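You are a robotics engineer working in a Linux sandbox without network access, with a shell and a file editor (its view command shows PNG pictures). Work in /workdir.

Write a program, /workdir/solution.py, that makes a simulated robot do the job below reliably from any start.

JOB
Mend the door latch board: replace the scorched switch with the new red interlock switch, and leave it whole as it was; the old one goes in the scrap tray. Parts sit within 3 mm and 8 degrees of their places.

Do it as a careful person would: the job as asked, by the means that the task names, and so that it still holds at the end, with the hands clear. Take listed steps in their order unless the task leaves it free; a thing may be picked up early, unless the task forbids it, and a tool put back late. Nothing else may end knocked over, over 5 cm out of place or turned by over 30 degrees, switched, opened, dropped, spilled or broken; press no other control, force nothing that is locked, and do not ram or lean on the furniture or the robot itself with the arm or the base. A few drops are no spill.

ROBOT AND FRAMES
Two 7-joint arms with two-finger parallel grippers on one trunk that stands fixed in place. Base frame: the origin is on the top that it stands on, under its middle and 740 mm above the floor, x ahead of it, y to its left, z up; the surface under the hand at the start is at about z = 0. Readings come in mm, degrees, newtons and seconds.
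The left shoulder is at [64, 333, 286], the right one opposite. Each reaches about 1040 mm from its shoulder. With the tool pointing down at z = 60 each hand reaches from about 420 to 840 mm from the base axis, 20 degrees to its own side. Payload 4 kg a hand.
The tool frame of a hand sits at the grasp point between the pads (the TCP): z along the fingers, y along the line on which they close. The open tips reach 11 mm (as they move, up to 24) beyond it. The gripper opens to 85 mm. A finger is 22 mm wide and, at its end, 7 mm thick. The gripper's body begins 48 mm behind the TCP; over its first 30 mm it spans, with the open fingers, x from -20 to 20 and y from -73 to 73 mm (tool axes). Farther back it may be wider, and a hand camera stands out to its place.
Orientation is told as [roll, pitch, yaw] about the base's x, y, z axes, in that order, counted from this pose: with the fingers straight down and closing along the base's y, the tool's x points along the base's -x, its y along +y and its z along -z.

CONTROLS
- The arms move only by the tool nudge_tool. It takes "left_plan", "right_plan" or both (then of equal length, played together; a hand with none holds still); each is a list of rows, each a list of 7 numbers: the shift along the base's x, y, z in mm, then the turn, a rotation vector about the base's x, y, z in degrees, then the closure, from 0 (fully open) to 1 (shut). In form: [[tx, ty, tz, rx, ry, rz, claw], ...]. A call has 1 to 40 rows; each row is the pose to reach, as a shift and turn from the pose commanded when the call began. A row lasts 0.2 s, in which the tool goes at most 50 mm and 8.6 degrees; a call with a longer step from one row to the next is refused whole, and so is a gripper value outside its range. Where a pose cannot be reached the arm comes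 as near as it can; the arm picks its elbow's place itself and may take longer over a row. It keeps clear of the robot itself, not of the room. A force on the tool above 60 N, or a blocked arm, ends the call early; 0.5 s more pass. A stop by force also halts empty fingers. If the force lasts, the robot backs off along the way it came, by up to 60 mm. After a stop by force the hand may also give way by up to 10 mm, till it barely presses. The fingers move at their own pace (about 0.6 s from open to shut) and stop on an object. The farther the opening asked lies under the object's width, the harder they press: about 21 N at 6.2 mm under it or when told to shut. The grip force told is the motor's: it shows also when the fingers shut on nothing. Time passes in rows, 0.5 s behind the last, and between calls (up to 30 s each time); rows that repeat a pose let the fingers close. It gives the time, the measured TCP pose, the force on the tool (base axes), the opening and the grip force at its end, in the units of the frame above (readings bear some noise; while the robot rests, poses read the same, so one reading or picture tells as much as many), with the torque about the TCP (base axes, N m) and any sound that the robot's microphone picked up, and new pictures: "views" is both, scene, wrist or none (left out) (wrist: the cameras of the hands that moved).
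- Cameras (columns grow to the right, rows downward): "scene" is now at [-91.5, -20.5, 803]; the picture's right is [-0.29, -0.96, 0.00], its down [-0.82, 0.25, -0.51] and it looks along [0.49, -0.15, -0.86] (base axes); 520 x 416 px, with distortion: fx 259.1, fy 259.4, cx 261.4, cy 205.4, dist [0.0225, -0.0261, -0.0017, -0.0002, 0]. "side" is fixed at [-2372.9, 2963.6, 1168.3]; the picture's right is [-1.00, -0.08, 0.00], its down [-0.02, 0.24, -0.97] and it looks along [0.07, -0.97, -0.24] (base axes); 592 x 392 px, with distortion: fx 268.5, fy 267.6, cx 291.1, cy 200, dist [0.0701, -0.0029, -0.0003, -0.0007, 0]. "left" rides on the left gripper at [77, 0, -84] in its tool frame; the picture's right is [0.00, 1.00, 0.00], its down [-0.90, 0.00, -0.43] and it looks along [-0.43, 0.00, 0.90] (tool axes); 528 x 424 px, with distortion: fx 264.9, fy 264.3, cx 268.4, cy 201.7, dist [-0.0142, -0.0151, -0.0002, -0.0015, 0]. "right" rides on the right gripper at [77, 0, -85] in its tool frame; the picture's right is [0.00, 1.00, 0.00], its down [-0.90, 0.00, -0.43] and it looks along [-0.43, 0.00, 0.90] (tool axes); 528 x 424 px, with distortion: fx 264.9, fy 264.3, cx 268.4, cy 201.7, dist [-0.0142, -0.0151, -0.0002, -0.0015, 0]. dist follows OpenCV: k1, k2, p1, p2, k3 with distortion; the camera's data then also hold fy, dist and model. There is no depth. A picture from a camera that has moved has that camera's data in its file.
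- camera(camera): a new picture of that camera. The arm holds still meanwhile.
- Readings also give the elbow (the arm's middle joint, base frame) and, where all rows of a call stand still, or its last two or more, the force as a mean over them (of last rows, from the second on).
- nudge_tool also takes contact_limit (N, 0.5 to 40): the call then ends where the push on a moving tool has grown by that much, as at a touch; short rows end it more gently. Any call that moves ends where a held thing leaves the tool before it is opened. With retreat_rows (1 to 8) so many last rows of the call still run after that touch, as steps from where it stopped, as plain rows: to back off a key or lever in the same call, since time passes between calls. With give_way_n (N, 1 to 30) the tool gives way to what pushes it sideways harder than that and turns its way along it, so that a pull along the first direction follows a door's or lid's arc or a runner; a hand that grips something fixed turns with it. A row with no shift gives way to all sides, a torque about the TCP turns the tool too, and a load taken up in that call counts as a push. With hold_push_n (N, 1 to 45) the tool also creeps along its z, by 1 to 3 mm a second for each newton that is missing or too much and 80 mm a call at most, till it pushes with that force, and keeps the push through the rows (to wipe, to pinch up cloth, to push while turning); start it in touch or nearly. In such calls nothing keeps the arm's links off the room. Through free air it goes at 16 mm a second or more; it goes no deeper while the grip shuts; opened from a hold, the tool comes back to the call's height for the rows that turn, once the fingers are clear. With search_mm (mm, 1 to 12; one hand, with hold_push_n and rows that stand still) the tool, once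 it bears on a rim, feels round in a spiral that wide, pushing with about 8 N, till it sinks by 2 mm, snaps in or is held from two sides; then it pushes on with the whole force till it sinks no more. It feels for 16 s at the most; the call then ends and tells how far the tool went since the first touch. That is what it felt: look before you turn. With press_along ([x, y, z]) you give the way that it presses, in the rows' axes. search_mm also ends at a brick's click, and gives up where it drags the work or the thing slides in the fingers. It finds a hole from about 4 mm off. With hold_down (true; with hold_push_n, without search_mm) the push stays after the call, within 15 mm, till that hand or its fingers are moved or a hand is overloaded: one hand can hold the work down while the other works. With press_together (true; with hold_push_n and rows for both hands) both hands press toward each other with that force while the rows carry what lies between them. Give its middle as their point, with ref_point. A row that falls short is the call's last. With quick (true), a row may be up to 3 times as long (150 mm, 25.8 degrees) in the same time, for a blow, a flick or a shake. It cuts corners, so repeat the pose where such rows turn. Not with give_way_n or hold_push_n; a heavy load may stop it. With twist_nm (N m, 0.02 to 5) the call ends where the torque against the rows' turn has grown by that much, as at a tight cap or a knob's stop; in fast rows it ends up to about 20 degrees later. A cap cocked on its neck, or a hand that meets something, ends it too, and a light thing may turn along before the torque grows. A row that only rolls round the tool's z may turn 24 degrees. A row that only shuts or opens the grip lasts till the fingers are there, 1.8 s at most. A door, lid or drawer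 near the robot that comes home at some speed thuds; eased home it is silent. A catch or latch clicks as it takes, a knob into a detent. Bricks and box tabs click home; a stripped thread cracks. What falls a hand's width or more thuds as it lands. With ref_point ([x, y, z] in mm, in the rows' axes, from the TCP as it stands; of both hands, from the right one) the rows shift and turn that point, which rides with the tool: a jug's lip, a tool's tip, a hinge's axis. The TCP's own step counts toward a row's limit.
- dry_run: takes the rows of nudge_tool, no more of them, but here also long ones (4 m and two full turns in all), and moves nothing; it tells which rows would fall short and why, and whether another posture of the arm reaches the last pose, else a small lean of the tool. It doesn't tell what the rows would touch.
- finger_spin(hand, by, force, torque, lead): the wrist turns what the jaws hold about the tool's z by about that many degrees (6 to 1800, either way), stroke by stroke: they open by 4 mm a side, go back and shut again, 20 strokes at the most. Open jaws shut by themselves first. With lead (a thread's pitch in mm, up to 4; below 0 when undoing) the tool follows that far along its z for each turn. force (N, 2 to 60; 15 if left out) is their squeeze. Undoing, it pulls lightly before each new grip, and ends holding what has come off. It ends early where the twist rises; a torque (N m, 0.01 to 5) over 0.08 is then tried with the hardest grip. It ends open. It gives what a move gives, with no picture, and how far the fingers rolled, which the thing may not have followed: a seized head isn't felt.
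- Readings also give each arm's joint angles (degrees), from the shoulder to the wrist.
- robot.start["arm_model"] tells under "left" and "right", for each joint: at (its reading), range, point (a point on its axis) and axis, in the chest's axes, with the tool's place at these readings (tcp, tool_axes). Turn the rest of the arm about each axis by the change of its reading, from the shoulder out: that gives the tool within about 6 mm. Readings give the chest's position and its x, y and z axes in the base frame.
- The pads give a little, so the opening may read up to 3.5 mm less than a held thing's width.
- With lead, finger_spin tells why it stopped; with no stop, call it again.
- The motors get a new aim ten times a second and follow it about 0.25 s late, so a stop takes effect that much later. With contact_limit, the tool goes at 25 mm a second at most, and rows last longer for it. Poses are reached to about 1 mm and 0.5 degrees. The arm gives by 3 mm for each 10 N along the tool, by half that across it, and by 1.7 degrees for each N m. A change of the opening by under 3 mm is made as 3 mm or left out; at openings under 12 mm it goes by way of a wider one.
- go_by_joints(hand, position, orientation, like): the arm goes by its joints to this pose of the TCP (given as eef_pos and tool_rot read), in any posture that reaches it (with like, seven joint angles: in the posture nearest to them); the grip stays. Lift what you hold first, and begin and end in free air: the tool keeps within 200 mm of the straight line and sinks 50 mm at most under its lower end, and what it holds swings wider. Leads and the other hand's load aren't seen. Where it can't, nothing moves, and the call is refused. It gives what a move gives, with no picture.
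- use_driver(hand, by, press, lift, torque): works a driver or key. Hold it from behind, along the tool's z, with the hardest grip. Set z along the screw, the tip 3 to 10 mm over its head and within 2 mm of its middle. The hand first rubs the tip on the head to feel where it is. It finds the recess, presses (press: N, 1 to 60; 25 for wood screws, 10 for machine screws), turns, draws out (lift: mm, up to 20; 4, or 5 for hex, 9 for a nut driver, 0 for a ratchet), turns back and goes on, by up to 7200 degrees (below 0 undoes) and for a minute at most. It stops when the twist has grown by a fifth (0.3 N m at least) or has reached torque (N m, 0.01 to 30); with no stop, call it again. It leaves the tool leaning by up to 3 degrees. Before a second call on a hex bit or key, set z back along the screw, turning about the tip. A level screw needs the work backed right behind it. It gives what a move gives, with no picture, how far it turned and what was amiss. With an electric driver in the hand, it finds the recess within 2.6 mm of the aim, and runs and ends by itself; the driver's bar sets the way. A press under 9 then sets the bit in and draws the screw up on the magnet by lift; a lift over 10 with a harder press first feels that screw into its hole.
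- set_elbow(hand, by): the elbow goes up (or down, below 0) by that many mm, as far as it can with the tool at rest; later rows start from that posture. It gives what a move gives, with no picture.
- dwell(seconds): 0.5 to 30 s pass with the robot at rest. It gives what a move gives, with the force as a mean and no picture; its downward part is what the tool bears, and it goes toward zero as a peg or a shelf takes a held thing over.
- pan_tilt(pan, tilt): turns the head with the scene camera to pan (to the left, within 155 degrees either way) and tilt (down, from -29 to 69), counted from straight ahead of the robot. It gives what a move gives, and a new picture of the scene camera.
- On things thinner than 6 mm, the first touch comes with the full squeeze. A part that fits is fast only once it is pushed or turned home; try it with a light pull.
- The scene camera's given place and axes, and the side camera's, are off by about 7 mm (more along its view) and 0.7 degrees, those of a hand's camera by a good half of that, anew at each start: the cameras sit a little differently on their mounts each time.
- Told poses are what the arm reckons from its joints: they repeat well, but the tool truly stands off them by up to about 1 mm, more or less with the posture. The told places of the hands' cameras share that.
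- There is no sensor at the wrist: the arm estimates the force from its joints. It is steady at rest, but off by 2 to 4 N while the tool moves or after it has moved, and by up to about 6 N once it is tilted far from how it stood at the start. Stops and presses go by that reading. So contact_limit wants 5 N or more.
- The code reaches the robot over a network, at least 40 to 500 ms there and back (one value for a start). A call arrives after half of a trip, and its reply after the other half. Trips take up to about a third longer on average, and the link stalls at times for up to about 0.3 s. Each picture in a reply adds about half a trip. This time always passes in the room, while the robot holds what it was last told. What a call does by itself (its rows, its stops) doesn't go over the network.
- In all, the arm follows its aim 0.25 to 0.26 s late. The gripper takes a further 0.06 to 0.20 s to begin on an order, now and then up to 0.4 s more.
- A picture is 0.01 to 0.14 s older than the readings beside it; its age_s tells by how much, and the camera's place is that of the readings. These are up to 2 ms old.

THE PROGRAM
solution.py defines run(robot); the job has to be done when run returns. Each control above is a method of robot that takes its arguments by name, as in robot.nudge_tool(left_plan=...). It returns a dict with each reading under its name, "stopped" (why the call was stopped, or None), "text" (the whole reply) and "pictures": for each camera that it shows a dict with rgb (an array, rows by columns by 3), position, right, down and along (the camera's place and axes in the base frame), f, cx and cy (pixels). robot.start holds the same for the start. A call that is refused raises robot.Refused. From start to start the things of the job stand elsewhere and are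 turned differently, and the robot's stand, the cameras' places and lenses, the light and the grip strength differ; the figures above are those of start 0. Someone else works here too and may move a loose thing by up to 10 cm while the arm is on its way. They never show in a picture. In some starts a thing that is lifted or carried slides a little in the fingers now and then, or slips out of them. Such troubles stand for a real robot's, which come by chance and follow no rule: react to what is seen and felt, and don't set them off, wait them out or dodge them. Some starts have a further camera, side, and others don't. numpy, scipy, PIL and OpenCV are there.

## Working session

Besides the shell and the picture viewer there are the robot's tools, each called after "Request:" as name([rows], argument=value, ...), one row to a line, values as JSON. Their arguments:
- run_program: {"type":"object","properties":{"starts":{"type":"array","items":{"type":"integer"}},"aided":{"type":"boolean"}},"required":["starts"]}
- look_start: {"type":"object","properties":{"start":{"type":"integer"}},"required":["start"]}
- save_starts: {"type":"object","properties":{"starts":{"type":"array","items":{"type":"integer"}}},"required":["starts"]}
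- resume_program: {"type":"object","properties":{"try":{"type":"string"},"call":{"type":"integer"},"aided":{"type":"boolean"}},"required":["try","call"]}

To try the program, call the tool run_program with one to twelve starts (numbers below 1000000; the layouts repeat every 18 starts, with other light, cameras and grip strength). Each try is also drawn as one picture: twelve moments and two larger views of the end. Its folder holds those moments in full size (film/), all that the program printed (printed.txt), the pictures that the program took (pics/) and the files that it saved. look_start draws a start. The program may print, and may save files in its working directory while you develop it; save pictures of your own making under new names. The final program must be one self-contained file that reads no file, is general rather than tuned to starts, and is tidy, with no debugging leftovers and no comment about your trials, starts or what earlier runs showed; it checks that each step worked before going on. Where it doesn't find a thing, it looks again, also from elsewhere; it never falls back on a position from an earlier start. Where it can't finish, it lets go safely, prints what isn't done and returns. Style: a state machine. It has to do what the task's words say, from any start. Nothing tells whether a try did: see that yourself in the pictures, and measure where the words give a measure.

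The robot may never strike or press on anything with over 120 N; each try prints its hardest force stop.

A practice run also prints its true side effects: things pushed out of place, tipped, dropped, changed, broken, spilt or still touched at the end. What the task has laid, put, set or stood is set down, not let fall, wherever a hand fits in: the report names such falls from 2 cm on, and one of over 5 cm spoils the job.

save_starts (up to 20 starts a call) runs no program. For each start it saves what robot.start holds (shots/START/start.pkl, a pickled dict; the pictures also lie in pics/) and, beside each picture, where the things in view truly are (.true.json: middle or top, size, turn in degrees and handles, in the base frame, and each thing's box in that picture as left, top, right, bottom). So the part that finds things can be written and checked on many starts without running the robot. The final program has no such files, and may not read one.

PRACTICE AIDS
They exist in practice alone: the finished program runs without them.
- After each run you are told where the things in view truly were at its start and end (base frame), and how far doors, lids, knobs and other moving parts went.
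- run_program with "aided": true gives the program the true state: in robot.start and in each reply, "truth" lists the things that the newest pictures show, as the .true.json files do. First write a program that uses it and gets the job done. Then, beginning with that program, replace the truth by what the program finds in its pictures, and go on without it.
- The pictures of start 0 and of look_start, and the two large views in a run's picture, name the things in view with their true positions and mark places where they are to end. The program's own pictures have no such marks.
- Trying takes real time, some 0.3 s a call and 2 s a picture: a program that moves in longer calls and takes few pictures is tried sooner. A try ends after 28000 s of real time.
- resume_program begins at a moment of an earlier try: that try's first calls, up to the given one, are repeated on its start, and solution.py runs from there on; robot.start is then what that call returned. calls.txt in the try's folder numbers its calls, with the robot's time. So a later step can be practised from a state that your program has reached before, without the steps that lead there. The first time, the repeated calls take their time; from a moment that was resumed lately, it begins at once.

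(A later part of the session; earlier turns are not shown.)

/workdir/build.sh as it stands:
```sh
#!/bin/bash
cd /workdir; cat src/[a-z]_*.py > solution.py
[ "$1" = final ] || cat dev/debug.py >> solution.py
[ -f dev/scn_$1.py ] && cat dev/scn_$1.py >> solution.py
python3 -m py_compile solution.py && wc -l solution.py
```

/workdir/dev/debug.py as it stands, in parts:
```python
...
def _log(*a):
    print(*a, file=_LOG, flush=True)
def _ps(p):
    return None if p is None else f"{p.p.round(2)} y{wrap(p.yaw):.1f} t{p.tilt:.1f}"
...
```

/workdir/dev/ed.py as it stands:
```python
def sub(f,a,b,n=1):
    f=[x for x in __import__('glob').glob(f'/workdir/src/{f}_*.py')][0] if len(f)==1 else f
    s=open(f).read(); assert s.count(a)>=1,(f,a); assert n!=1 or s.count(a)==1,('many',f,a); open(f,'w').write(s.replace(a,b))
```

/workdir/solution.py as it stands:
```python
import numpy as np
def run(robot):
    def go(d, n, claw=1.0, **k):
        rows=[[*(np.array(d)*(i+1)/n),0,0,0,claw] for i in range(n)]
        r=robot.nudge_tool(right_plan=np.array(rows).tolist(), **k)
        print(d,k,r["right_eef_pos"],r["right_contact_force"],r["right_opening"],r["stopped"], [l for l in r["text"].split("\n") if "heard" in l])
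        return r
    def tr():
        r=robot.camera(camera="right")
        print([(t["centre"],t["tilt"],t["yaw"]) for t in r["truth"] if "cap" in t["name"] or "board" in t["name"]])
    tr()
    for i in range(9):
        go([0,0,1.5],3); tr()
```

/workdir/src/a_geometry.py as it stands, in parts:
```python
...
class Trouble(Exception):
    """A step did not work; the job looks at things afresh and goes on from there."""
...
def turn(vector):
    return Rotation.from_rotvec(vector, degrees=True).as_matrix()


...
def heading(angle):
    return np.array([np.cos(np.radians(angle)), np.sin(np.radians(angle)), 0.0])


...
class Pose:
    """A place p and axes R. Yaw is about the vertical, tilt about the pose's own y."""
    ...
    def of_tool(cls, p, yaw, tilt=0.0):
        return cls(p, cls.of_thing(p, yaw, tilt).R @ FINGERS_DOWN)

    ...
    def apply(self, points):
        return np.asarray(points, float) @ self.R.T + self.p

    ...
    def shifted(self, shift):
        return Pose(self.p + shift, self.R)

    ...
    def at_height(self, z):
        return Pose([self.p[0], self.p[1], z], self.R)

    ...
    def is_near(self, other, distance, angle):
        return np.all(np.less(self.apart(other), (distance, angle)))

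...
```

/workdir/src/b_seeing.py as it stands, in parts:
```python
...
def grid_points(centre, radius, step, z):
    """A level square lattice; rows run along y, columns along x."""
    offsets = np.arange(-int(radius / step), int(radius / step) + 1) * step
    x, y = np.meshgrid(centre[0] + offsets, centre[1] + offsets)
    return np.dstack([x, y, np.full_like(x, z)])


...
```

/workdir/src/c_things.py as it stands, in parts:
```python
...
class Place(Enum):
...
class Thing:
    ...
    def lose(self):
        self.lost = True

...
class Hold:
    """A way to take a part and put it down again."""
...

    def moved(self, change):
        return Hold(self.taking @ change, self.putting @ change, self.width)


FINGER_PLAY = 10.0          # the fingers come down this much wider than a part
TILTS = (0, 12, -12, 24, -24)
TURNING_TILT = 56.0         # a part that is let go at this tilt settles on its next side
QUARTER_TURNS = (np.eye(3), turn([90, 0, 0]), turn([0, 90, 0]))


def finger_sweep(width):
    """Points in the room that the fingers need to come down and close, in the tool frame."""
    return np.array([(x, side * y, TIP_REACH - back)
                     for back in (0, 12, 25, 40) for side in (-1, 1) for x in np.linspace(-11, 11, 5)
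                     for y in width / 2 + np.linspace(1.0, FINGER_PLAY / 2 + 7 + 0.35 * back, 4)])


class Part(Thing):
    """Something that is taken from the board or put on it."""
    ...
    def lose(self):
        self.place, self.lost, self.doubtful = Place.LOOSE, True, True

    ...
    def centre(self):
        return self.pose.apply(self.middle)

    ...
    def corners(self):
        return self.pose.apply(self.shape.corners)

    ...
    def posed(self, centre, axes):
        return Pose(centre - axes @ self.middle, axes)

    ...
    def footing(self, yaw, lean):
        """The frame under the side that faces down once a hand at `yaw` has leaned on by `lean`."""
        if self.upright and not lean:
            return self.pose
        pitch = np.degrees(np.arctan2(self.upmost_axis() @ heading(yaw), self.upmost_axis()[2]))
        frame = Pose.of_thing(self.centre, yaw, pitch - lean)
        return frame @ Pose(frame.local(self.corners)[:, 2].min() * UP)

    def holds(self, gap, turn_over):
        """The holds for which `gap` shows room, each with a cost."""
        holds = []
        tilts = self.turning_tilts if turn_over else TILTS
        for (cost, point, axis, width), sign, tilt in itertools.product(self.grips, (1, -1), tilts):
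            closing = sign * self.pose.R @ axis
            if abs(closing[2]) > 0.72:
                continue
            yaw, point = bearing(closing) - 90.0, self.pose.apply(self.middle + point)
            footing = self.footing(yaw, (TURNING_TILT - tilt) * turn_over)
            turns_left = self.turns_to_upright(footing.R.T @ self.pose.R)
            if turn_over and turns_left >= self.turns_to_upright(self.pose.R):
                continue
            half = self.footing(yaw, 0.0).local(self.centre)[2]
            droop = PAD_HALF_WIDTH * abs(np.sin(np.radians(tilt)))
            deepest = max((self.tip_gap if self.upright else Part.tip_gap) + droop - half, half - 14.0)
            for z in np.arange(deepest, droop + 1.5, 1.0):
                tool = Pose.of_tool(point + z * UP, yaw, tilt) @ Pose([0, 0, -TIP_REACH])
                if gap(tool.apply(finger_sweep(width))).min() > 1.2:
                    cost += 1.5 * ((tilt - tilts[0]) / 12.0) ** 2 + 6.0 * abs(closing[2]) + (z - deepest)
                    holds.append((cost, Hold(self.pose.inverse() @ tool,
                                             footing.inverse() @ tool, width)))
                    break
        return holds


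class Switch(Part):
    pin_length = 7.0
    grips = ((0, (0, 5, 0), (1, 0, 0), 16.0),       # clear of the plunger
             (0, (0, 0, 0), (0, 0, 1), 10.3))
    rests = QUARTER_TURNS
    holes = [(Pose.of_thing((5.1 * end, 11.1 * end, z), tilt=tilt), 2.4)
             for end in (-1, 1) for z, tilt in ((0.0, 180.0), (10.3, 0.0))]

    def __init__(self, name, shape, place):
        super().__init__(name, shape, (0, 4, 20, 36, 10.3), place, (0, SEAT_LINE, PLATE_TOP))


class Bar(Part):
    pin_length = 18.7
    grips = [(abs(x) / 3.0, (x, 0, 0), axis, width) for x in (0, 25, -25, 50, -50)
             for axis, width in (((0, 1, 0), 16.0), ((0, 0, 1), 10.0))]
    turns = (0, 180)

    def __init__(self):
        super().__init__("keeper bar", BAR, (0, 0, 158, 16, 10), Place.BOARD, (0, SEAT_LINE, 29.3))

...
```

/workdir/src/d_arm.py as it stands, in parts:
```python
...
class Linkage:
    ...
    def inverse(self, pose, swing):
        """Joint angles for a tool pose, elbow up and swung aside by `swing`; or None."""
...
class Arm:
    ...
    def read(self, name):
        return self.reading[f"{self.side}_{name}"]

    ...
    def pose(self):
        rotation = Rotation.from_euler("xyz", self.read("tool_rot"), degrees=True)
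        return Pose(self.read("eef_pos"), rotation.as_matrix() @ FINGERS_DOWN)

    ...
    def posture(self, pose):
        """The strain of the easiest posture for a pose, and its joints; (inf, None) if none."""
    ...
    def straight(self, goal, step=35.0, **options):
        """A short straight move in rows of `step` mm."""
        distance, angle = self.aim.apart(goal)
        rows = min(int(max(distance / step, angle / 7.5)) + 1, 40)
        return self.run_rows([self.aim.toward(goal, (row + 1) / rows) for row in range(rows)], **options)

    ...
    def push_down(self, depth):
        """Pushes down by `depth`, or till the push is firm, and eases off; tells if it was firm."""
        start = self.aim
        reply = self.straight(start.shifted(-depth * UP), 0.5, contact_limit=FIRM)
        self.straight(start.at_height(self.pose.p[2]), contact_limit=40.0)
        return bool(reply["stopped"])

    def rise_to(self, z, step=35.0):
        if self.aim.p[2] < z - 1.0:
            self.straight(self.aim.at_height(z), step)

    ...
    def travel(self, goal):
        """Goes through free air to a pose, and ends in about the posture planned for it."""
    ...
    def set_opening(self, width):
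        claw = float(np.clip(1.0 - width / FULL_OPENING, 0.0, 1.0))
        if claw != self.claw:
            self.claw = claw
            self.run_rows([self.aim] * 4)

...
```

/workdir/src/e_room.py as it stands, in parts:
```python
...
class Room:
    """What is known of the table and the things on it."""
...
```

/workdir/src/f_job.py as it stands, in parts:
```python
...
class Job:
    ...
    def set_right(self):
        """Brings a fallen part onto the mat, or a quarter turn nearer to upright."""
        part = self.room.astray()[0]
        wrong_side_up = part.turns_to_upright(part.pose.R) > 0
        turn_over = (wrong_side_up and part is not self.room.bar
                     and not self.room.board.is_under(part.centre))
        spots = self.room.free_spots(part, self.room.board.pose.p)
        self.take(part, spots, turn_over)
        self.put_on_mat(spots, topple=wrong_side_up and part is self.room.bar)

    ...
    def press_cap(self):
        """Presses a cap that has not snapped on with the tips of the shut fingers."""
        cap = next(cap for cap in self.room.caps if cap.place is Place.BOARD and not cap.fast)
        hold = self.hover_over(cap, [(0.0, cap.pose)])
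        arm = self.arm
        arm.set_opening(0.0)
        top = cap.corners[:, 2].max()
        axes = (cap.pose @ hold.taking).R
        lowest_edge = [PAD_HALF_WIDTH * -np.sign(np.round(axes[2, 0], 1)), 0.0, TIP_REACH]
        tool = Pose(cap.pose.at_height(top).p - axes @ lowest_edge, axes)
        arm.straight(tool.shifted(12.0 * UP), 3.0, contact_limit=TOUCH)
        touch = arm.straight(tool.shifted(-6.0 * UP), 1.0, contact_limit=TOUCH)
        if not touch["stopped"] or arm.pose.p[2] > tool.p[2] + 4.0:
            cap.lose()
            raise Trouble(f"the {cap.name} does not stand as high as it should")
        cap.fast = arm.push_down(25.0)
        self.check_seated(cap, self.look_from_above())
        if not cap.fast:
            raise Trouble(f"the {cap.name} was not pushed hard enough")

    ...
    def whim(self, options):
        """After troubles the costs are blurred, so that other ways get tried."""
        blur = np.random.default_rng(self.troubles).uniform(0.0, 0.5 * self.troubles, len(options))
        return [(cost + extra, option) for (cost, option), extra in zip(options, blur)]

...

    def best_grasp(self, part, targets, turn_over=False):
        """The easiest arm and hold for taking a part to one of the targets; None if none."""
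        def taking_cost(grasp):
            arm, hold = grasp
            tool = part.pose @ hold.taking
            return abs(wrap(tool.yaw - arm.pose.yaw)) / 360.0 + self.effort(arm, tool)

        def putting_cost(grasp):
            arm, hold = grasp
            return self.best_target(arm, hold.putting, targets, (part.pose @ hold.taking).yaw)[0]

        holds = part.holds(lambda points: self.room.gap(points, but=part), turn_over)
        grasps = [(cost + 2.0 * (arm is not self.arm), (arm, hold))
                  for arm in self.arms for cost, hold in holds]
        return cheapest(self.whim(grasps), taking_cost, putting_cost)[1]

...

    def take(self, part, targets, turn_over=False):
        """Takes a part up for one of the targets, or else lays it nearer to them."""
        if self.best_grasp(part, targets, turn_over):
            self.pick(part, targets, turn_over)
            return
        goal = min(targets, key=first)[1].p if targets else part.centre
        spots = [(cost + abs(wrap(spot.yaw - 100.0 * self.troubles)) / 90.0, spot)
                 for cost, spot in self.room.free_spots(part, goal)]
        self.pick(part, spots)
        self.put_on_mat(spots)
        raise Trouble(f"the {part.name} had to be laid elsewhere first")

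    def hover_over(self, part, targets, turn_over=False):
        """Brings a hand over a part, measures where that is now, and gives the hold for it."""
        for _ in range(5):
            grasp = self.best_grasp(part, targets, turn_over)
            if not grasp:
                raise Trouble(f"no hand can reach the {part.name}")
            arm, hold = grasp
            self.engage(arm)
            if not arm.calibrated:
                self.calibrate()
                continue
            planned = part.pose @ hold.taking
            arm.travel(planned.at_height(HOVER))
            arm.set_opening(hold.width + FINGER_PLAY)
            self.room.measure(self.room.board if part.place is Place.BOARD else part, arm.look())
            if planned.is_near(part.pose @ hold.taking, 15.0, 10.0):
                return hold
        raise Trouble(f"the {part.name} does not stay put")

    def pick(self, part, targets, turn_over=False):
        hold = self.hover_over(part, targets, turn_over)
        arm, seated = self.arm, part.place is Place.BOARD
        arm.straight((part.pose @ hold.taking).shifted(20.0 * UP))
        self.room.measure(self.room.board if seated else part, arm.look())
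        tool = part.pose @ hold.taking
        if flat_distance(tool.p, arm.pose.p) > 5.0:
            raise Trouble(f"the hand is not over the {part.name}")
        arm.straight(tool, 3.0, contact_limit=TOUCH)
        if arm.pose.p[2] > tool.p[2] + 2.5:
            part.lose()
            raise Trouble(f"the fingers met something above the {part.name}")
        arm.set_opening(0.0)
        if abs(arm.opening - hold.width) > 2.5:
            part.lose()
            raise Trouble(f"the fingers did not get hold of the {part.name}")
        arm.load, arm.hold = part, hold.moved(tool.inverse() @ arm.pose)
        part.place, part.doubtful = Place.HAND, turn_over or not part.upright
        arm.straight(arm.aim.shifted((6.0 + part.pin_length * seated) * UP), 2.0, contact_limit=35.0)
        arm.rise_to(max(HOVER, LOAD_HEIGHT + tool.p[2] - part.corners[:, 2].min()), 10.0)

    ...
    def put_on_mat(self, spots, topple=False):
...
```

```bash
cd /workdir && cat dev/scn_gallery.py dev/base.py dev/ex.py dev/ed.py; ls runs | tail -60 | tr '\n' ' '; ls runs/*/ex*.pkl | wc -l; nproc
```

```text
# ---- practice scenario: drop parts over free mat again and again, and examine them
def _drop(J, rng, where=None, tilt=None):
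    arm = J.arm
    for _ in range(30):
        p = where() if where else cheapest(J.whim(J.room.free_spots(arm.load, arm.pose.p)), lambda t: rng.uniform(0, .5) + max(0, 75 - J.room.free_room(t.p[None])[0]) / 10)[1].p
        pose = Pose.of_tool([p[0], p[1], 100.0], arm.pose.yaw + rng.uniform(-40, 40), rng.uniform(0, 55) if tilt is None else tilt)
        if arm.posture(pose)[0] < 3: break
    arm.travel(pose)
    _log("   DROP", arm.load.name, _ps(pose))
    part = arm.load; arm.load = None
    kick = rng.uniform(-9, 9)
    arm.claw = 1 - (arm.opening + 8) / FULL_OPENING
    arm.run_rows([arm.aim @ Pose([0, kick * k, 0]) for k in (0, 0, 1, 2, 3, 3)])
    arm.load = part; arm.claw = 1.0
    arm.run_rows([arm.aim] * 4)
def _gallery(J):
    _JOB[0] = J; rng = np.random.default_rng(int(abs(J.arm.pose.p[0]) * 1000)); room = J.room
    J.prepare()
    while room.lost(): J.search()
    for part, n in ((room.new, 4), (room.caps[0], 4)):
        for i in range(n):
            try:
                J.pick(part, room.free_spots(part, part.centre)); _drop(J, rng)
            except Trouble as e: pass
            J.recover()
            for _ in range(3):
                try:
                    while room.lost(): J.search()
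                    while room.doubtful(): J.examine()
                    break
                except Trouble: J.recover()
            else: return
Job.run = _gallery
import sys; sys.path.insert(0,'dev')
from truth import *
import pickle,time,glob
for f in sorted(glob.glob('src/[a-z]_*.py')): exec(compile(open(f).read(),f,'exec'))
np.set_printoptions(precision=2,suppress=True,linewidth=200)
def mk(d,mount=None):
    v=View(d['pic'],Pose(*d['tool']),d['opening'],mount or Pose()); v.raw=d['pic']['rgb']; return v
def old(f,mount=None):
    d=pickle.load(open(f,'rb')); r=d.get('r') or d.get('rd') or d
    return d,r
def draw(v,items,scale=1,crop=None):
    im=v.raw.copy(); im[v.clear==0]=im[v.clear==0]//2+np.array([0,0,70],np.uint8)
    x0,y0,x1,y1=crop or (0,0,528,424)
    im=cv2.resize(im[y0:y1,x0:x1],None,fx=scale,fy=scale,interpolation=cv2.INTER_CUBIC)
    for shape,pose in items:
        p=(v.project(pose.apply(shape.corners))-[x0,y0]+.5)*scale-.5
        h=cv2.convexHull(np.clip(p*16,-1e5,1e5).astype(np.int32)); cv2.polylines(im,[h],True,(0,255,255),1,cv2.LINE_AA,4)
    return im
def save(ims,cols,name='a'):
    H=max(i.shape[0] for i in ims);W=max(i.shape[1] for i in ims)
    ims=[cv2.copyMakeBorder(i,0,H-i.shape[0],0,W-i.shape[1],0) for i in ims]
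    while len(ims)%cols: ims.append(np.zeros_like(ims[0]))
    cv2.imwrite(f'view/{name}.png',np.vstack([np.hstack(ims[i:i+cols]) for i in range(0,len(ims),cols)])[:,:,::-1])
def ov(f,mount=None,side='right'):
    d=pickle.load(open(f,'rb')); r=d['rep']
    tool=Pose(r[side+'_eef_pos'],Rotation.from_euler('xyz',r[side+'_tool_rot'],degrees=True).as_matrix()@FINGERS_DOWN)
    v=View(d['pic'],tool,r[side+'_opening'],mount or Pose()); v.raw=d['pic']['rgb']; v.opening=r[side+'_opening']; v.name=f.split('/')[-1][:-4]; return v
# crops round the examined part: ex.py RUN N [N...]  (RUN/N also)
import sys
exec(open('dev/base.py').read())
def load_ex(run,n):
    e=pickle.load(open(f'runs/{run}/ex{n:03d}.pkl','rb'))
    ds=[pickle.load(open(f'runs/{run}/v{k:03d}.pkl','rb')) for k in range(n-e['count']+1,n+1)]
    vs=[mk(d,Pose(*d['mount'])) for d in ds]
    room=Room(); th=[room.leaflet,room.board,room.tray,*room.parts]
    for i,t in enumerate(th):
        k=t.name+str(i)
        if k in ds[-1]['things']: t.pose=Pose(*ds[-1]['things'][k]); t.lost=False
    for p,pl in zip(room.parts,e['places']): p.place=Place[pl]
    part=room.parts[e['index']]
    return room,part,vs,e
if __name__=='__main__':
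    run=sys.argv[1]; ims=[]
    for a in sys.argv[2:]:
        r,n=a.split('/') if '/' in a else (run,a)
        room,part,vs,e=load_ex(r,int(n))
        try: room.examine(part,vs)
        except Trouble as t: print(t)
        print(a,part.name,part.centre,part.pose.R[2],[ (x['centre'],x['tilt']) for x in e['truth'] or [] if x['name']==part.name])
        h=100 if part is room.bar else 36
        for v in (vs*4)[:4]:
            c=v.project(part.centre).astype(int); c=np.clip(c,h,[528-h,424-h])
            ims.append(draw(v,[],288/(2*h),(c[0]-h,c[1]-h,c[0]+h,c[1]+h)))
    save(ims,4)
def sub(f,a,b,n=1):
    f=[x for x in __import__('glob').glob(f'/workdir/src/{f}_*.py')][0] if len(f)==1 else f
    s=open(f).read(); assert s.count(a)>=1,(f,a); assert n!=1 or s.count(a)==1,('many',f,a); open(f,'w').write(s.replace(a,b))
014_start16 014_start17 014_start7 014_start8 014_start9 015_start18 015_start19 015_start20 015_start21 015_start22 015_start23 015_start24 015_start25 015_start26 015_start27 015_start28 015_start29 016_start15 017_start27 018_start11 018_start17 018_start8 019_start0 019_start1 019_start15 019_start2 019_start21 019_start23 019_start27 019_start7 020_start1 020_start12 020_start15 020_start3 020_start4 020_start7 021_start12 021_start15 021_start3 021_start4 021_start7 022_start0 022_start15 022_start2 022_start7 023_start2 023_start5 023_start9 024_start0 024_start1 024_start2 024_start3 024_start4 024_start5 024_start6 024_start8 025_start6 026_start6 027_start6 028_start6 97
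2
```

```bash
cd /workdir && cat > dev/mc.py <<'E'
exec(open('dev/base.py').read())
rng=np.random.default_rng(1)
def scene(bar_on):
    room=Room(); room.board.pose=Pose([300,0,0]); room.board.lost=False
    room.tray.pose=Pose([300,-300,0])
    for p in room.parts: p.pose=None
    if bar_on:
        for p in (room.bar,room.new): p.pose=room.board.pose@p.seat; p.place=Place.BOARD
    return room
for label,bar_on,get in (('switch',False,lambda r:r.old),('cap',True,lambda r:r.caps[0]),('cap nobar',False,lambda r:r.caps[0])):
    room=scene(bar_on); part=get(room); part.place=Place.LOOSE
    n=bad=0; where=[]
    while n<300:
        rest=part.rests[rng.integers(len(part.rests))] if rng.random()<.5 else np.eye(3)
        c=np.array([300+rng.uniform(-110,110),rng.uniform(-70,70),0])
        part.pose=part.posed(c,turn(rng.uniform(0,360)*UP)@rest)
        onb=abs(c[0]-300)<90 and abs(c[1]-4.5)<50
        part.pose=part.pose.shifted(((19 if onb else 0)+.05-part.corners[:,2].min())*UP)
        pts=part.corners; pts=np.vstack([pts[:,None]*(1-t)+pts[None]*t for t in (.25,.5)]).reshape(-1,3)
        if room.gap(pts,but=part).min()<0.01: continue
        n+=1
        if not part.holds(lambda p: room.gap(p,but=part),False): bad+=1; where.append((c[:2]-[300,0]).round())
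    print(label,bad,n,[tuple(w) for w in where[:14]])
E
python3 dev/mc.py 2>&1 | sed 's/np.float64//g'
```

```text
switch 103 300 [((99.0), (-50.0)), ((102.0), (-49.0)), ((-17.0), (13.0)), ((-67.0), (69.0)), ((76.0), (-53.0)), ((-74.0), (-67.0)), ((-109.0), (-19.0)), ((-100.0), (-60.0)), ((69.0), (67.0)), ((98.0), (65.0)), ((89.0), (-56.0)), ((55.0), (-58.0)), ((-14.0), (14.0)), ((-81.0), (-24.0))]
cap 44 300 [((37.0), (64.0)), ((34.0), (64.0)), ((-100.0), (40.0)), ((-13.0), (-25.0)), ((-15.0), (-56.0)), ((41.0), (65.0)), ((-3.0), (-61.0)), ((88.0), (64.0)), ((14.0), (-55.0)), ((100.0), (10.0)), ((26.0), (69.0)), ((100.0), (25.0)), ((-101.0), (-39.0)), ((-52.0), (-55.0))]
cap nobar 38 300 [((-54.0), (67.0)), ((101.0), (41.0)), ((-33.0), (65.0)), ((29.0), (-56.0)), ((60.0), (-13.0)), ((62.0), (65.0)), ((-55.0), (-56.0)), ((100.0), (17.0)), ((46.0), (67.0)), ((68.0), (-15.0)), ((18.0), (-60.0)), ((-51.0), (-56.0)), ((-59.0), (-56.0)), ((-77.0), (65.0))]
```

```bash
cd /workdir && cp -r src dev/src_v2a && python3 - <<'E'
exec(open('dev/ed.py').read())
sub('c','''    def moved(self, change):
        return Hold(self.taking @ change, self.putting @ change, self.width)
''','''    def moved(self, change):
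        return Hold(self.taking @ change, self.putting @ change, self.width)

    @property
    def keeps_level(self):
        return self.taking.is_near(self.putting, 0.1, 0.1)
''')
sub('c','''TILTS = (0, 12, -12, 24, -24)
''','''TILTS = (0, 12, -12, 24, -24)
SLIDES = (0.0, 6.0, -6.0)   # how far off its middle a pad may meet a part
''')
sub('c','''def finger_sweep(width):
    """Points in the room that the fingers need to come down and close, in the tool frame."""
    return np.array([(x, side * y, TIP_REACH - back)
                     for back in (0, 12, 25, 40) for side in (-1, 1) for x in np.linspace(-11, 11, 5)
                     for y in width / 2 + np.linspace(1.0, FINGER_PLAY / 2 + 7 + 0.35 * back, 4)])
''','''def finger_sweep(opening, width):
    """The room that fingers need to come down and close to a width, as points in the tool frame."""
    return np.array([(x, side * y, TIP_REACH - back) for back in (0, 12, 25, 40) for side in (-1, 1)
                     for x in np.linspace(-PAD_HALF_WIDTH, PAD_HALF_WIDTH, 5)
                     for y in np.linspace(width / 2 + 1.0, opening / 2 + 7 + 0.35 * back, 4)])
''')
sub('c','''    def holds(self, gap, turn_over):''','''    def holds(self, gap, turn_over=False):''')
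sub('c','''            for z in np.arange(deepest, droop + 1.5, 1.0):
                tool = Pose.of_tool(point + z * UP, yaw, tilt) @ Pose([0, 0, -TIP_REACH])
                if gap(tool.apply(finger_sweep(width))).min() > 1.2:
                    cost += 1.5 * ((tilt - tilts[0]) / 12.0) ** 2 + 6.0 * abs(closing[2]) + (z - deepest)
                    holds.append((cost, Hold(self.pose.inverse() @ tool,
                                             footing.inverse() @ tool, width)))
                    break
        return holds
''','''            cost += 1.5 * ((tilt - tilts[0]) / 12.0) ** 2 + 6.0 * abs(closing[2])
            sweep = finger_sweep(width + FINGER_PLAY, width)
            for slide, z in itertools.product(SLIDES, np.arange(deepest, droop + 1.5, 1.0)):
                tips = point + slide * heading(yaw) + z * UP
                tool = Pose.of_tool(tips, yaw, tilt) @ Pose([0, 0, -TIP_REACH])
                if gap(tool.apply(sweep)).min() > 1.2:
                    hold = Hold(self.pose.inverse() @ tool, footing.inverse() @ tool, width)
                    holds.append((cost + z - deepest + abs(slide), hold))
                    break
        return holds

    def turning_holds(self, gap):
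        return self.holds(gap, turn_over=True)

    def touches(self, gap):
        """The ways to set the tips of the shut fingers on the part's top, each with a cost."""
        top = Pose(self.centre).at_height(self.corners[:, 2].max()).p
        touches = []
        for yaw, tilt in itertools.product(range(0, 360, 15), TILTS):
            lowest_edge = np.array([-PAD_HALF_WIDTH * np.sign(tilt), 0.0, TIP_REACH])
            tool = Pose.of_tool(top, yaw, tilt) @ Pose(-lowest_edge)
            room = gap(tool.apply(finger_sweep(0.0, 0.0))).min()
            if room > 0.5:
                touch = self.pose.inverse() @ tool
                touches.append((abs(tilt) / 4.0 + 3.0 / room, Hold(touch, touch, 0.0)))
        return touches
''')
sub('c','''             (0, (0, 0, 0), (0, 0, 1), 10.3))
''','''             (0, (0, 0, 0), (0, 0, 1), 10.3),
             (12, (0, 0, 0), (0, 1, 0), 28.0))
''')
sub('f','''        self.take(part, spots, turn_over)
''','''        self.take(part, spots, Part.turning_holds if turn_over else Part.holds)
''')
sub('f','''        hold = self.hover_over(cap, [(0.0, cap.pose)])
        arm = self.arm
        arm.set_opening(0.0)
        top = cap.corners[:, 2].max()
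        axes = (cap.pose @ hold.taking).R
        lowest_edge = [PAD_HALF_WIDTH * -np.sign(np.round(axes[2, 0], 1)), 0.0, TIP_REACH]
        tool = Pose(cap.pose.at_height(top).p - axes @ lowest_edge, axes)
        arm.straight(tool.shifted(12.0 * UP), 3.0, contact_limit=TOUCH)
        touch = arm.straight(tool.shifted(-6.0 * UP), 1.0, contact_limit=TOUCH)
        if not touch["stopped"] or arm.pose.p[2] > tool.p[2] + 4.0:
            cap.lose()
            raise Trouble(f"the {cap.name} does not stand as high as it should")
        cap.fast = arm.push_down(25.0)
''','''        self.touch(cap)
        cap.fast = self.arm.push_down(25.0)
''')
sub('f','''    def best_grasp(self, part, targets, turn_over=False):''','''    def best_grasp(self, part, targets, ways=Part.holds):''')
sub('f','''        holds = part.holds(lambda points: self.room.gap(points, but=part), turn_over)''','''        holds = ways(part, lambda points: self.room.gap(points, but=part))''')
sub('f','''    def take(self, part, targets, turn_over=False):
        """Takes a part up for one of the targets, or else lays it nearer to them."""
        if self.best_grasp(part, targets, turn_over):
            self.pick(part, targets, turn_over)
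            return
''','''    def take(self, part, targets, ways=Part.holds):
        """Takes a part up for one of the targets, or else moves it to where that is easier."""
        if self.best_grasp(part, targets, ways):
            self.pick(part, targets, ways)
            return
''')
sub('f','''        self.pick(part, spots)
        self.put_on_mat(spots)
        raise Trouble(f"the {part.name} had to be laid elsewhere first")

    def hover_over(self, part, targets, turn_over=False):''','''        if part.place is Place.BOARD or self.best_grasp(part, spots):
            self.pick(part, spots)
            self.put_on_mat(spots)
        else:
            self.draw_clear(part)
        raise Trouble(f"the {part.name} had to be moved first")

    def hover_over(self, part, targets, ways):''')
sub('f','''            grasp = self.best_grasp(part, targets, turn_over)''','''            grasp = self.best_grasp(part, targets, ways)''')
sub('f','''    def pick(self, part, targets, turn_over=False):
        hold = self.hover_over(part, targets, turn_over)''','''    def touch(self, part):
        """Sets the tips of the shut fingers on a part's top."""
        hold = self.hover_over(part, [(0.0, part.pose)], Part.touches)
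        arm, tool = self.arm, part.pose @ hold.taking
        arm.set_opening(0.0)
        arm.straight(tool.shifted(12.0 * UP), 3.0, contact_limit=TOUCH)
        reply = arm.straight(tool.shifted(-8.0 * UP), 1.0, contact_limit=TOUCH)
        if not reply["stopped"] or arm.pose.p[2] > tool.p[2] + 4.0:
            part.lose()
            raise Trouble(f"the {part.name} does not stand as high as it should")

    def draw_clear(self, part):
        """Draws a part that the fingers cannot get round into the open, under their tips."""
        self.touch(part)
        around = grid_points(part.centre, 18.0, 3.0, part.centre[2])
        crowding = [(10.0 * np.mean([self.room.gap(around + length * heading(angle), but=part) < 1.0
                                     for length in (6.0, 15.0, 25.0)]), angle)
                    for angle in range(0, 360, 30)]
        shift = 25.0 * heading(min(self.whim(crowding), key=first)[1])
        part.pose = part.pose.shifted(shift)
        part.lose()
        self.arm.straight(self.arm.aim.shifted(-3.0 * UP))
        self.arm.straight(self.arm.aim.shifted(shift), 2.0, contact_limit=12.0)
        self.arm.rise_to(HOVER, 10.0)

    def pick(self, part, targets, ways=Part.holds):
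        hold = self.hover_over(part, targets, ways)''')
sub('f','''Place.HAND, turn_over or not part.upright''','''Place.HAND, not hold.keeps_level''')
E
cat >> dev/mc.py <<'E'
p=Pose.of_tool([0,0,50],30,12); print([p.apply([x,0,TIP_REACH])[2] for x in (-11,11)])
E
sed -i 's/if not part.holds(lambda p: room.gap(p,but=part),False): bad+=1; where.append((c\[:2\]-\[300,0\]).round())/t0=time.time(); h=part.holds(lambda p: room.gap(p,but=part),False); T.append(time.time()-t0)\n        if not h: bad+=1; where.append((*(c[:2]-[300,0]).round(),len(part.touches(lambda p: room.gap(p,but=part)))))/; s/n=bad=0; where=\[\]/n=bad=0; where=[]; T=[]/; s/print(label,bad,n,/print(label,bad,n,max(T),/' dev/mc.py; python3 dev/mc.py 2>&1 | sed 's/np.float64//g'; grep -n "turn_over\|\.holds(" dev/scn_*.py
```

```text
switch 19 300 0.07380151748657227 [((55.0), (-58.0), 76), ((-14.0), (14.0), 120), ((1.0), (-65.0), 106), ((-108.0), (-4.0), 106), ((-3.0), (-63.0), 102), ((-48.0), (67.0), 86), ((44.0), (-62.0), 102), ((-26.0), (-66.0), 110), ((109.0), (20.0), 106), ((108.0), (16.0), 106), ((-9.0), (6.0), 120), ((63.0), (-64.0), 106), ((105.0), (13.0), 102), ((40.0), (-66.0), 106)]
cap 4 300 0.22035598754882812 [((14.0), (-55.0), 86), ((-72.0), (-14.0), 62), ((-61.0), (67.0), 120), ((64.0), (-14.0), 62)]
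cap nobar 2 300 0.17472481727600098 [((60.0), (-13.0), 104), ((-68.0), (64.0), 90)]
[(23.84616994309979), (28.420227141090496)]
```

```bash
cd /workdir && cat > dev/scn_drag.py <<'E'

# ---- practice scenario: drops over the board, and each fallen part is first dragged
_rows = Arm.run_rows
_DROPS = [3]; _RNG = [None]; _DRAG = set()
_rise = Job.pick
def _pick(J, part, *a, **k):
    _rise(J, part, *a, **k)
    arm = J.arm
    if _RNG[0] is None: _RNG[0] = np.random.default_rng(int(abs(arm.pose.p[0]) * 1000 + abs(arm.pose.p[1]) * 77))
    rng = _RNG[0]
    if _DROPS[0] and part is not J.room.bar and rng.random() < 0.5:
        for _ in range(30):
            p = J.room.board.pose.apply([rng.uniform(-100, 100), rng.uniform(-60, 65), 0])
            pose = Pose.of_tool([p[0], p[1], 85.0], arm.pose.yaw + rng.uniform(-40, 40))
            if arm.posture(pose)[0] < 3: break
        else: return
        _DROPS[0] -= 1
        arm.travel(pose.at_height(100)); arm.straight(pose)
        arm.load = None
        _log("   DROP", part.name, _ps(arm.pose))
        arm.set_opening(arm.opening + 8)
        arm.load = part; _DRAG.add(part)
        arm.set_opening(0)
Job.pick = _pick
_take = Job.take
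def _tk(J, part, *a, **k):
    if part in _DRAG and part.place is Place.LOOSE:
        _DRAG.discard(part); _log("   DRAG", part.name, part.centre)
        J.draw_clear(part); _log("   DRAGGED to", part.centre)
        raise Trouble("dragged")
    _take(J, part, *a, **k)
Job.take = _tk
E
./build.sh drag
```

```text
1884 solution.py
```

Request:
run_program(starts=[7,9,10,11,13], aided=true)

```text
start 7: the program ran to its end; ended at 974 s after 436 calls; force stops 0; side effects: none; picture: runs/029_start7/film.png
truly, at the start (base frame, mm): latch board middle [365.0, -272.0, 24.0], turned -56.0 degrees; grey monitor switch middle [347.0, -237.0, 24.0], turned -56.0 degrees; red interlock switch middle [180.0, -230.0, 5.0], turned -8.0 degrees; blue sensing switch middle [392.0, -303.0, 24.0], turned -56.0 degrees; keeper bar middle [365.0, -272.0, 34.0], turned -56.0 degrees; retainer cap middle [327.0, -216.0, 47.0], turned -56.0 degrees; retainer cap middle [404.0, -328.0, 47.0], turned -56.0 degrees; scorched switch middle [369.0, -270.0, 24.0], turned -56.0 degrees; scrap top [511.0, -387.0, 4.0], turned -45.0 degrees; leaflet middle [481.0, -50.0, 133.0], turned -57.0 degrees; scrap tray middle [511.0, -387.0, 12.0], turned -45.0 degrees
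truly, at the end (base frame, mm): latch board middle [365.0, -272.0, 24.0], turned -56.0 degrees; grey monitor switch middle [347.0, -237.0, 24.0], turned -55.0 degrees; red interlock switch middle [369.0, -271.0, 24.0], turned -56.0 degrees; blue sensing switch middle [392.0, -303.0, 24.0], turned -56.0 degrees; keeper bar middle [365.0, -272.0, 34.0], turned -56.0 degrees; retainer cap middle [327.0, -216.0, 47.0], turned -55.0 degrees; retainer cap middle [404.0, -328.0, 47.0], turned 5.0 degrees; scorched switch middle [515.0, -385.0, 9.0], turned -15.0 degrees; scrap top [511.0, -387.0, 4.0], turned -45.0 degrees; leaflet middle [481.0, -50.0, 133.0], turned -57.0 degrees; scrap tray middle [511.0, -387.0, 12.0], turned -45.0 degrees
REMOVE_CAP: the retainer cap slipped out of the fingers
SET_RIGHT: dragged
SCRAP_OLD: the scorched switch slipped out of the fingers
SCRAP_OLD: the scorched switch does not stand as high as it should
FIT_CAP: the retainer cap slipped out of the fingers
SET_RIGHT: dragged
The latch board is mended.

start 9: the program ran to its end; ended at 633 s after 375 calls; force stops 0; side effects: none; picture: runs/029_start9/film.png
truly, at the start (base frame, mm): latch board middle [232.0, 191.0, 24.0], turned -52.0 degrees; grey monitor switch middle [212.0, 224.0, 24.0], turned -52.0 degrees; red interlock switch middle [65.0, 176.0, 5.0], turned -77.0 degrees; blue sensing switch middle [260.0, 160.0, 24.0], turned -52.0 degrees; keeper bar middle [232.0, 190.0, 34.0], turned -52.0 degrees; retainer cap middle [190.0, 244.0, 47.0], turned -52.0 degrees; retainer cap middle [273.0, 137.0, 47.0], turned -52.0 degrees; scorched switch middle [236.0, 192.0, 24.0], turned -52.0 degrees; scrap top [187.0, -35.0, 4.0], turned -90.0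 degrees; leaflet middle [491.0, 239.0, 133.0], turned -94.0 degrees; scrap tray middle [187.0, -35.0, 12.0], turned -90.0 degrees
truly, at the end (base frame, mm): latch board middle [232.0, 190.0, 24.0], turned -52.0 degrees; grey monitor switch middle [212.0, 224.0, 24.0], turned -52.0 degrees; red interlock switch middle [195.0, 294.0, 9.0], turned 27.0 degrees; blue sensing switch middle [260.0, 160.0, 24.0], turned -52.0 degrees; keeper bar middle [293.0, 311.0, 5.0], turned -60.0 degrees; retainer cap middle [124.0, 172.0, 8.0], turned -61.0 degrees; retainer cap middle [314.0, 77.0, 8.0], turned -60.0 degrees; scorched switch middle [187.0, -41.0, 9.0], turned -150.0 degrees; scrap top [187.0, -35.0, 4.0], turned -90.0 degrees; leaflet middle [491.0, 239.0, 133.0], turned -94.0 degrees; scrap tray middle [187.0, -35.0, 12.0], turned -90.0 degrees
SCRAP_OLD: the scorched switch slipped out of the fingers
SCRAP_OLD: the scorched switch does not stand as high as it should
SCRAP_OLD: the scorched switch is not where it was
EXAMINE: the scorched switch cannot be made out
FIT_SWITCH: the red interlock switch slipped out of the fingers
SET_RIGHT: dragged
SET_RIGHT: the fingers met something above the red interlock switch
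SET_RIGHT: the fingers did not get hold of the red interlock switch
SET_RIGHT: the fingers met something above the red interlock switch
SET_RIGHT: the fingers met something above the red interlock switch
SET_RIGHT: the fingers did not get hold of the red interlock switch
SET_RIGHT: the fingers met something above the red interlock switch
SET_RIGHT: the fingers met something above the red interlock switch
SET_RIGHT: the fingers met something above the red interlock switch
Not done: the retainer cap is not on the board; the retainer cap is not on the board; the keeper bar is not on the board; the red interlock switch is not on the board

start 10: the program ran to its end; ended at 839 s after 425 calls; force stops 0; side effects: none; picture: runs/029_start10/film.png
truly, at the start (base frame, mm): latch board middle [176.0, 13.0, 24.0], turned -56.0 degrees; red interlock switch middle [286.0, 343.0, 5.0], turned 18.0 degrees; keeper bar middle [176.0, 13.0, 34.0], turned -56.0 degrees; retainer cap middle [138.0, 69.0, 47.0], turned -56.0 degrees; retainer cap middle [214.0, -43.0, 47.0], turned -56.0 degrees; scrap top [287.0, -185.0, 4.0], turned -90.0 degrees; leaflet middle [497.0, 194.0, 133.0], turned -105.0 degrees; scrap tray middle [287.0, -185.0, 12.0], turned -90.0 degrees
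truly, at the end (base frame, mm): latch board middle [176.0, 13.0, 24.0], turned -56.0 degrees; grey monitor switch middle [158.0, 47.0, 24.0], turned -56.0 degrees; red interlock switch middle [180.0, 15.0, 24.0], turned -56.0 degrees; blue sensing switch middle [202.0, -19.0, 24.0], turned -56.0 degrees; keeper bar middle [176.0, 13.0, 34.0], turned -56.0 degrees; retainer cap middle [138.0, 69.0, 47.0], turned -57.0 degrees; retainer cap middle [214.0, -43.0, 47.0], turned 105.0 degrees; scorched switch middle [293.0, -183.0, 9.0], turned -60.0 degrees; scrap top [287.0, -185.0, 4.0], turned -90.0 degrees; scrap tray middle [287.0, -185.0, 12.0], turned -90.0 degrees; leaflet middle [497.0, 194.0, 133.0], turned -105.0 degrees
REMOVE_CAP: the retainer cap slipped out of the fingers
SET_RIGHT: dragged
SET_RIGHT: the retainer cap slipped out of the fingers
SET_RIGHT: dragged
FIT_SWITCH: the red interlock switch slipped out of the fingers
SET_RIGHT: dragged
The latch board is mended.

start 11: the program ran to its end; ended at 802 s after 406 calls; force stops 0; side effects: none; picture: runs/029_start11/film.png
truly, at the start (base frame, mm): latch board middle [280.0, 114.0, 24.0], turned -93.0 degrees; grey monitor switch middle [286.0, 152.0, 24.0], turned -93.0 degrees; red interlock switch middle [176.0, -156.0, 5.0], turned 117.0 degrees; blue sensing switch middle [283.0, 72.0, 24.0], turned -93.0 degrees; keeper bar middle [280.0, 114.0, 34.0], turned -93.0 degrees; retainer cap middle [284.0, 181.0, 47.0], turned -93.0 degrees; retainer cap middle [277.0, 46.0, 47.0], turned -93.0 degrees; scorched switch middle [285.0, 112.0, 24.0], turned -93.0 degrees; scrap top [287.0, -235.0, 4.0], turned -90.0 degrees; leaflet middle [571.0, -21.0, 133.0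], turned -93.0 degrees; scrap tray middle [287.0, -235.0, 12.0], turned -90.0 degrees
truly, at the end (base frame, mm): latch board middle [280.0, 114.0, 24.0], turned -93.0 degrees; grey monitor switch middle [286.0, 152.0, 24.0], turned -93.0 degrees; red interlock switch middle [284.0, 112.0, 24.0], turned -92.0 degrees; blue sensing switch middle [283.0, 72.0, 24.0], turned -93.0 degrees; keeper bar middle [281.0, 113.0, 34.0], turned -93.0 degrees; retainer cap middle [284.0, 181.0, 47.0], turned 79.0 degrees; retainer cap middle [277.0, 46.0, 47.0], turned -108.0 degrees; scorched switch middle [296.0, -237.0, 9.0], turned -90.0 degrees; scrap top [287.0, -235.0, 4.0], turned -90.0 degrees; leaflet middle [571.0, -21.0, 133.0], turned -93.0 degrees; scrap tray middle [287.0, -235.0, 12.0], turned -90.0 degrees
REMOVE_CAP: the retainer cap slipped out of the fingers
SET_RIGHT: dragged
FIT_CAP: the retainer cap slipped out of the fingers
FIT_CAP: dragged
FIT_CAP: the retainer cap slipped out of the fingers
SET_RIGHT: dragged
The latch board is mended.

start 13: the program ran to its end; ended at 277 s after 144 calls; force stops 0; side effects: none; picture: runs/029_start13/film.png
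truly, at the start (base frame, mm): latch board middle [28.0, 164.0, 24.0], turned -49.0 degrees; red interlock switch middle [187.0, 351.0, 5.0], turned -26.0 degrees; keeper bar middle [28.0, 164.0, 34.0], turned -49.0 degrees; retainer cap middle [-17.0, 215.0, 47.0], turned -49.0 degrees; retainer cap middle [72.0, 112.0, 47.0], turned -49.0 degrees; scrap top [238.0, 36.0, 4.0], turned -23.0 degrees; leaflet middle [487.0, 220.0, 133.0], turned -97.0 degrees; scrap tray middle [238.0, 36.0, 12.0], turned -23.0 degrees
truly, at the end (base frame, mm): latch board middle [28.0, 164.0, 24.0], turned -49.0 degrees; grey monitor switch middle [6.0, 196.0, 24.0], turned -49.0 degrees; red interlock switch middle [187.0, 351.0, 5.0], turned -26.0 degrees; blue sensing switch middle [58.0, 135.0, 24.0], turned -49.0 degrees; keeper bar middle [27.0, 164.0, 34.0], turned -49.0 degrees; retainer cap middle [147.0, 191.0, 8.0], turned -60.0 degrees; retainer cap middle [16.0, 68.0, 8.0], turned 172.0 degrees; scorched switch middle [32.0, 166.0, 24.0], turned -49.0 degrees; scrap top [238.0, 36.0, 4.0], turned -23.0 degrees; scrap tray middle [238.0, 36.0, 12.0], turned -23.0 degrees
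REMOVE_CAP: the retainer cap slipped out of the fingers
SET_RIGHT: dragged
SET_RIGHT: the retainer cap had to be moved first
SET_RIGHT: the retainer cap slipped out of the fingers
SET_RIGHT: no hand can reach the retainer cap
SET_RIGHT: no hand can reach the retainer cap
SET_RIGHT: no hand can reach the retainer cap
SET_RIGHT: no hand can reach the retainer cap
SET_RIGHT: no hand can reach the retainer cap
SET_RIGHT: no hand can reach the retainer cap
Not done: the retainer cap is not on the board; the retainer cap is not on the board; the red interlock switch is not on the board; the scorched switch is not in the scrap tray
```

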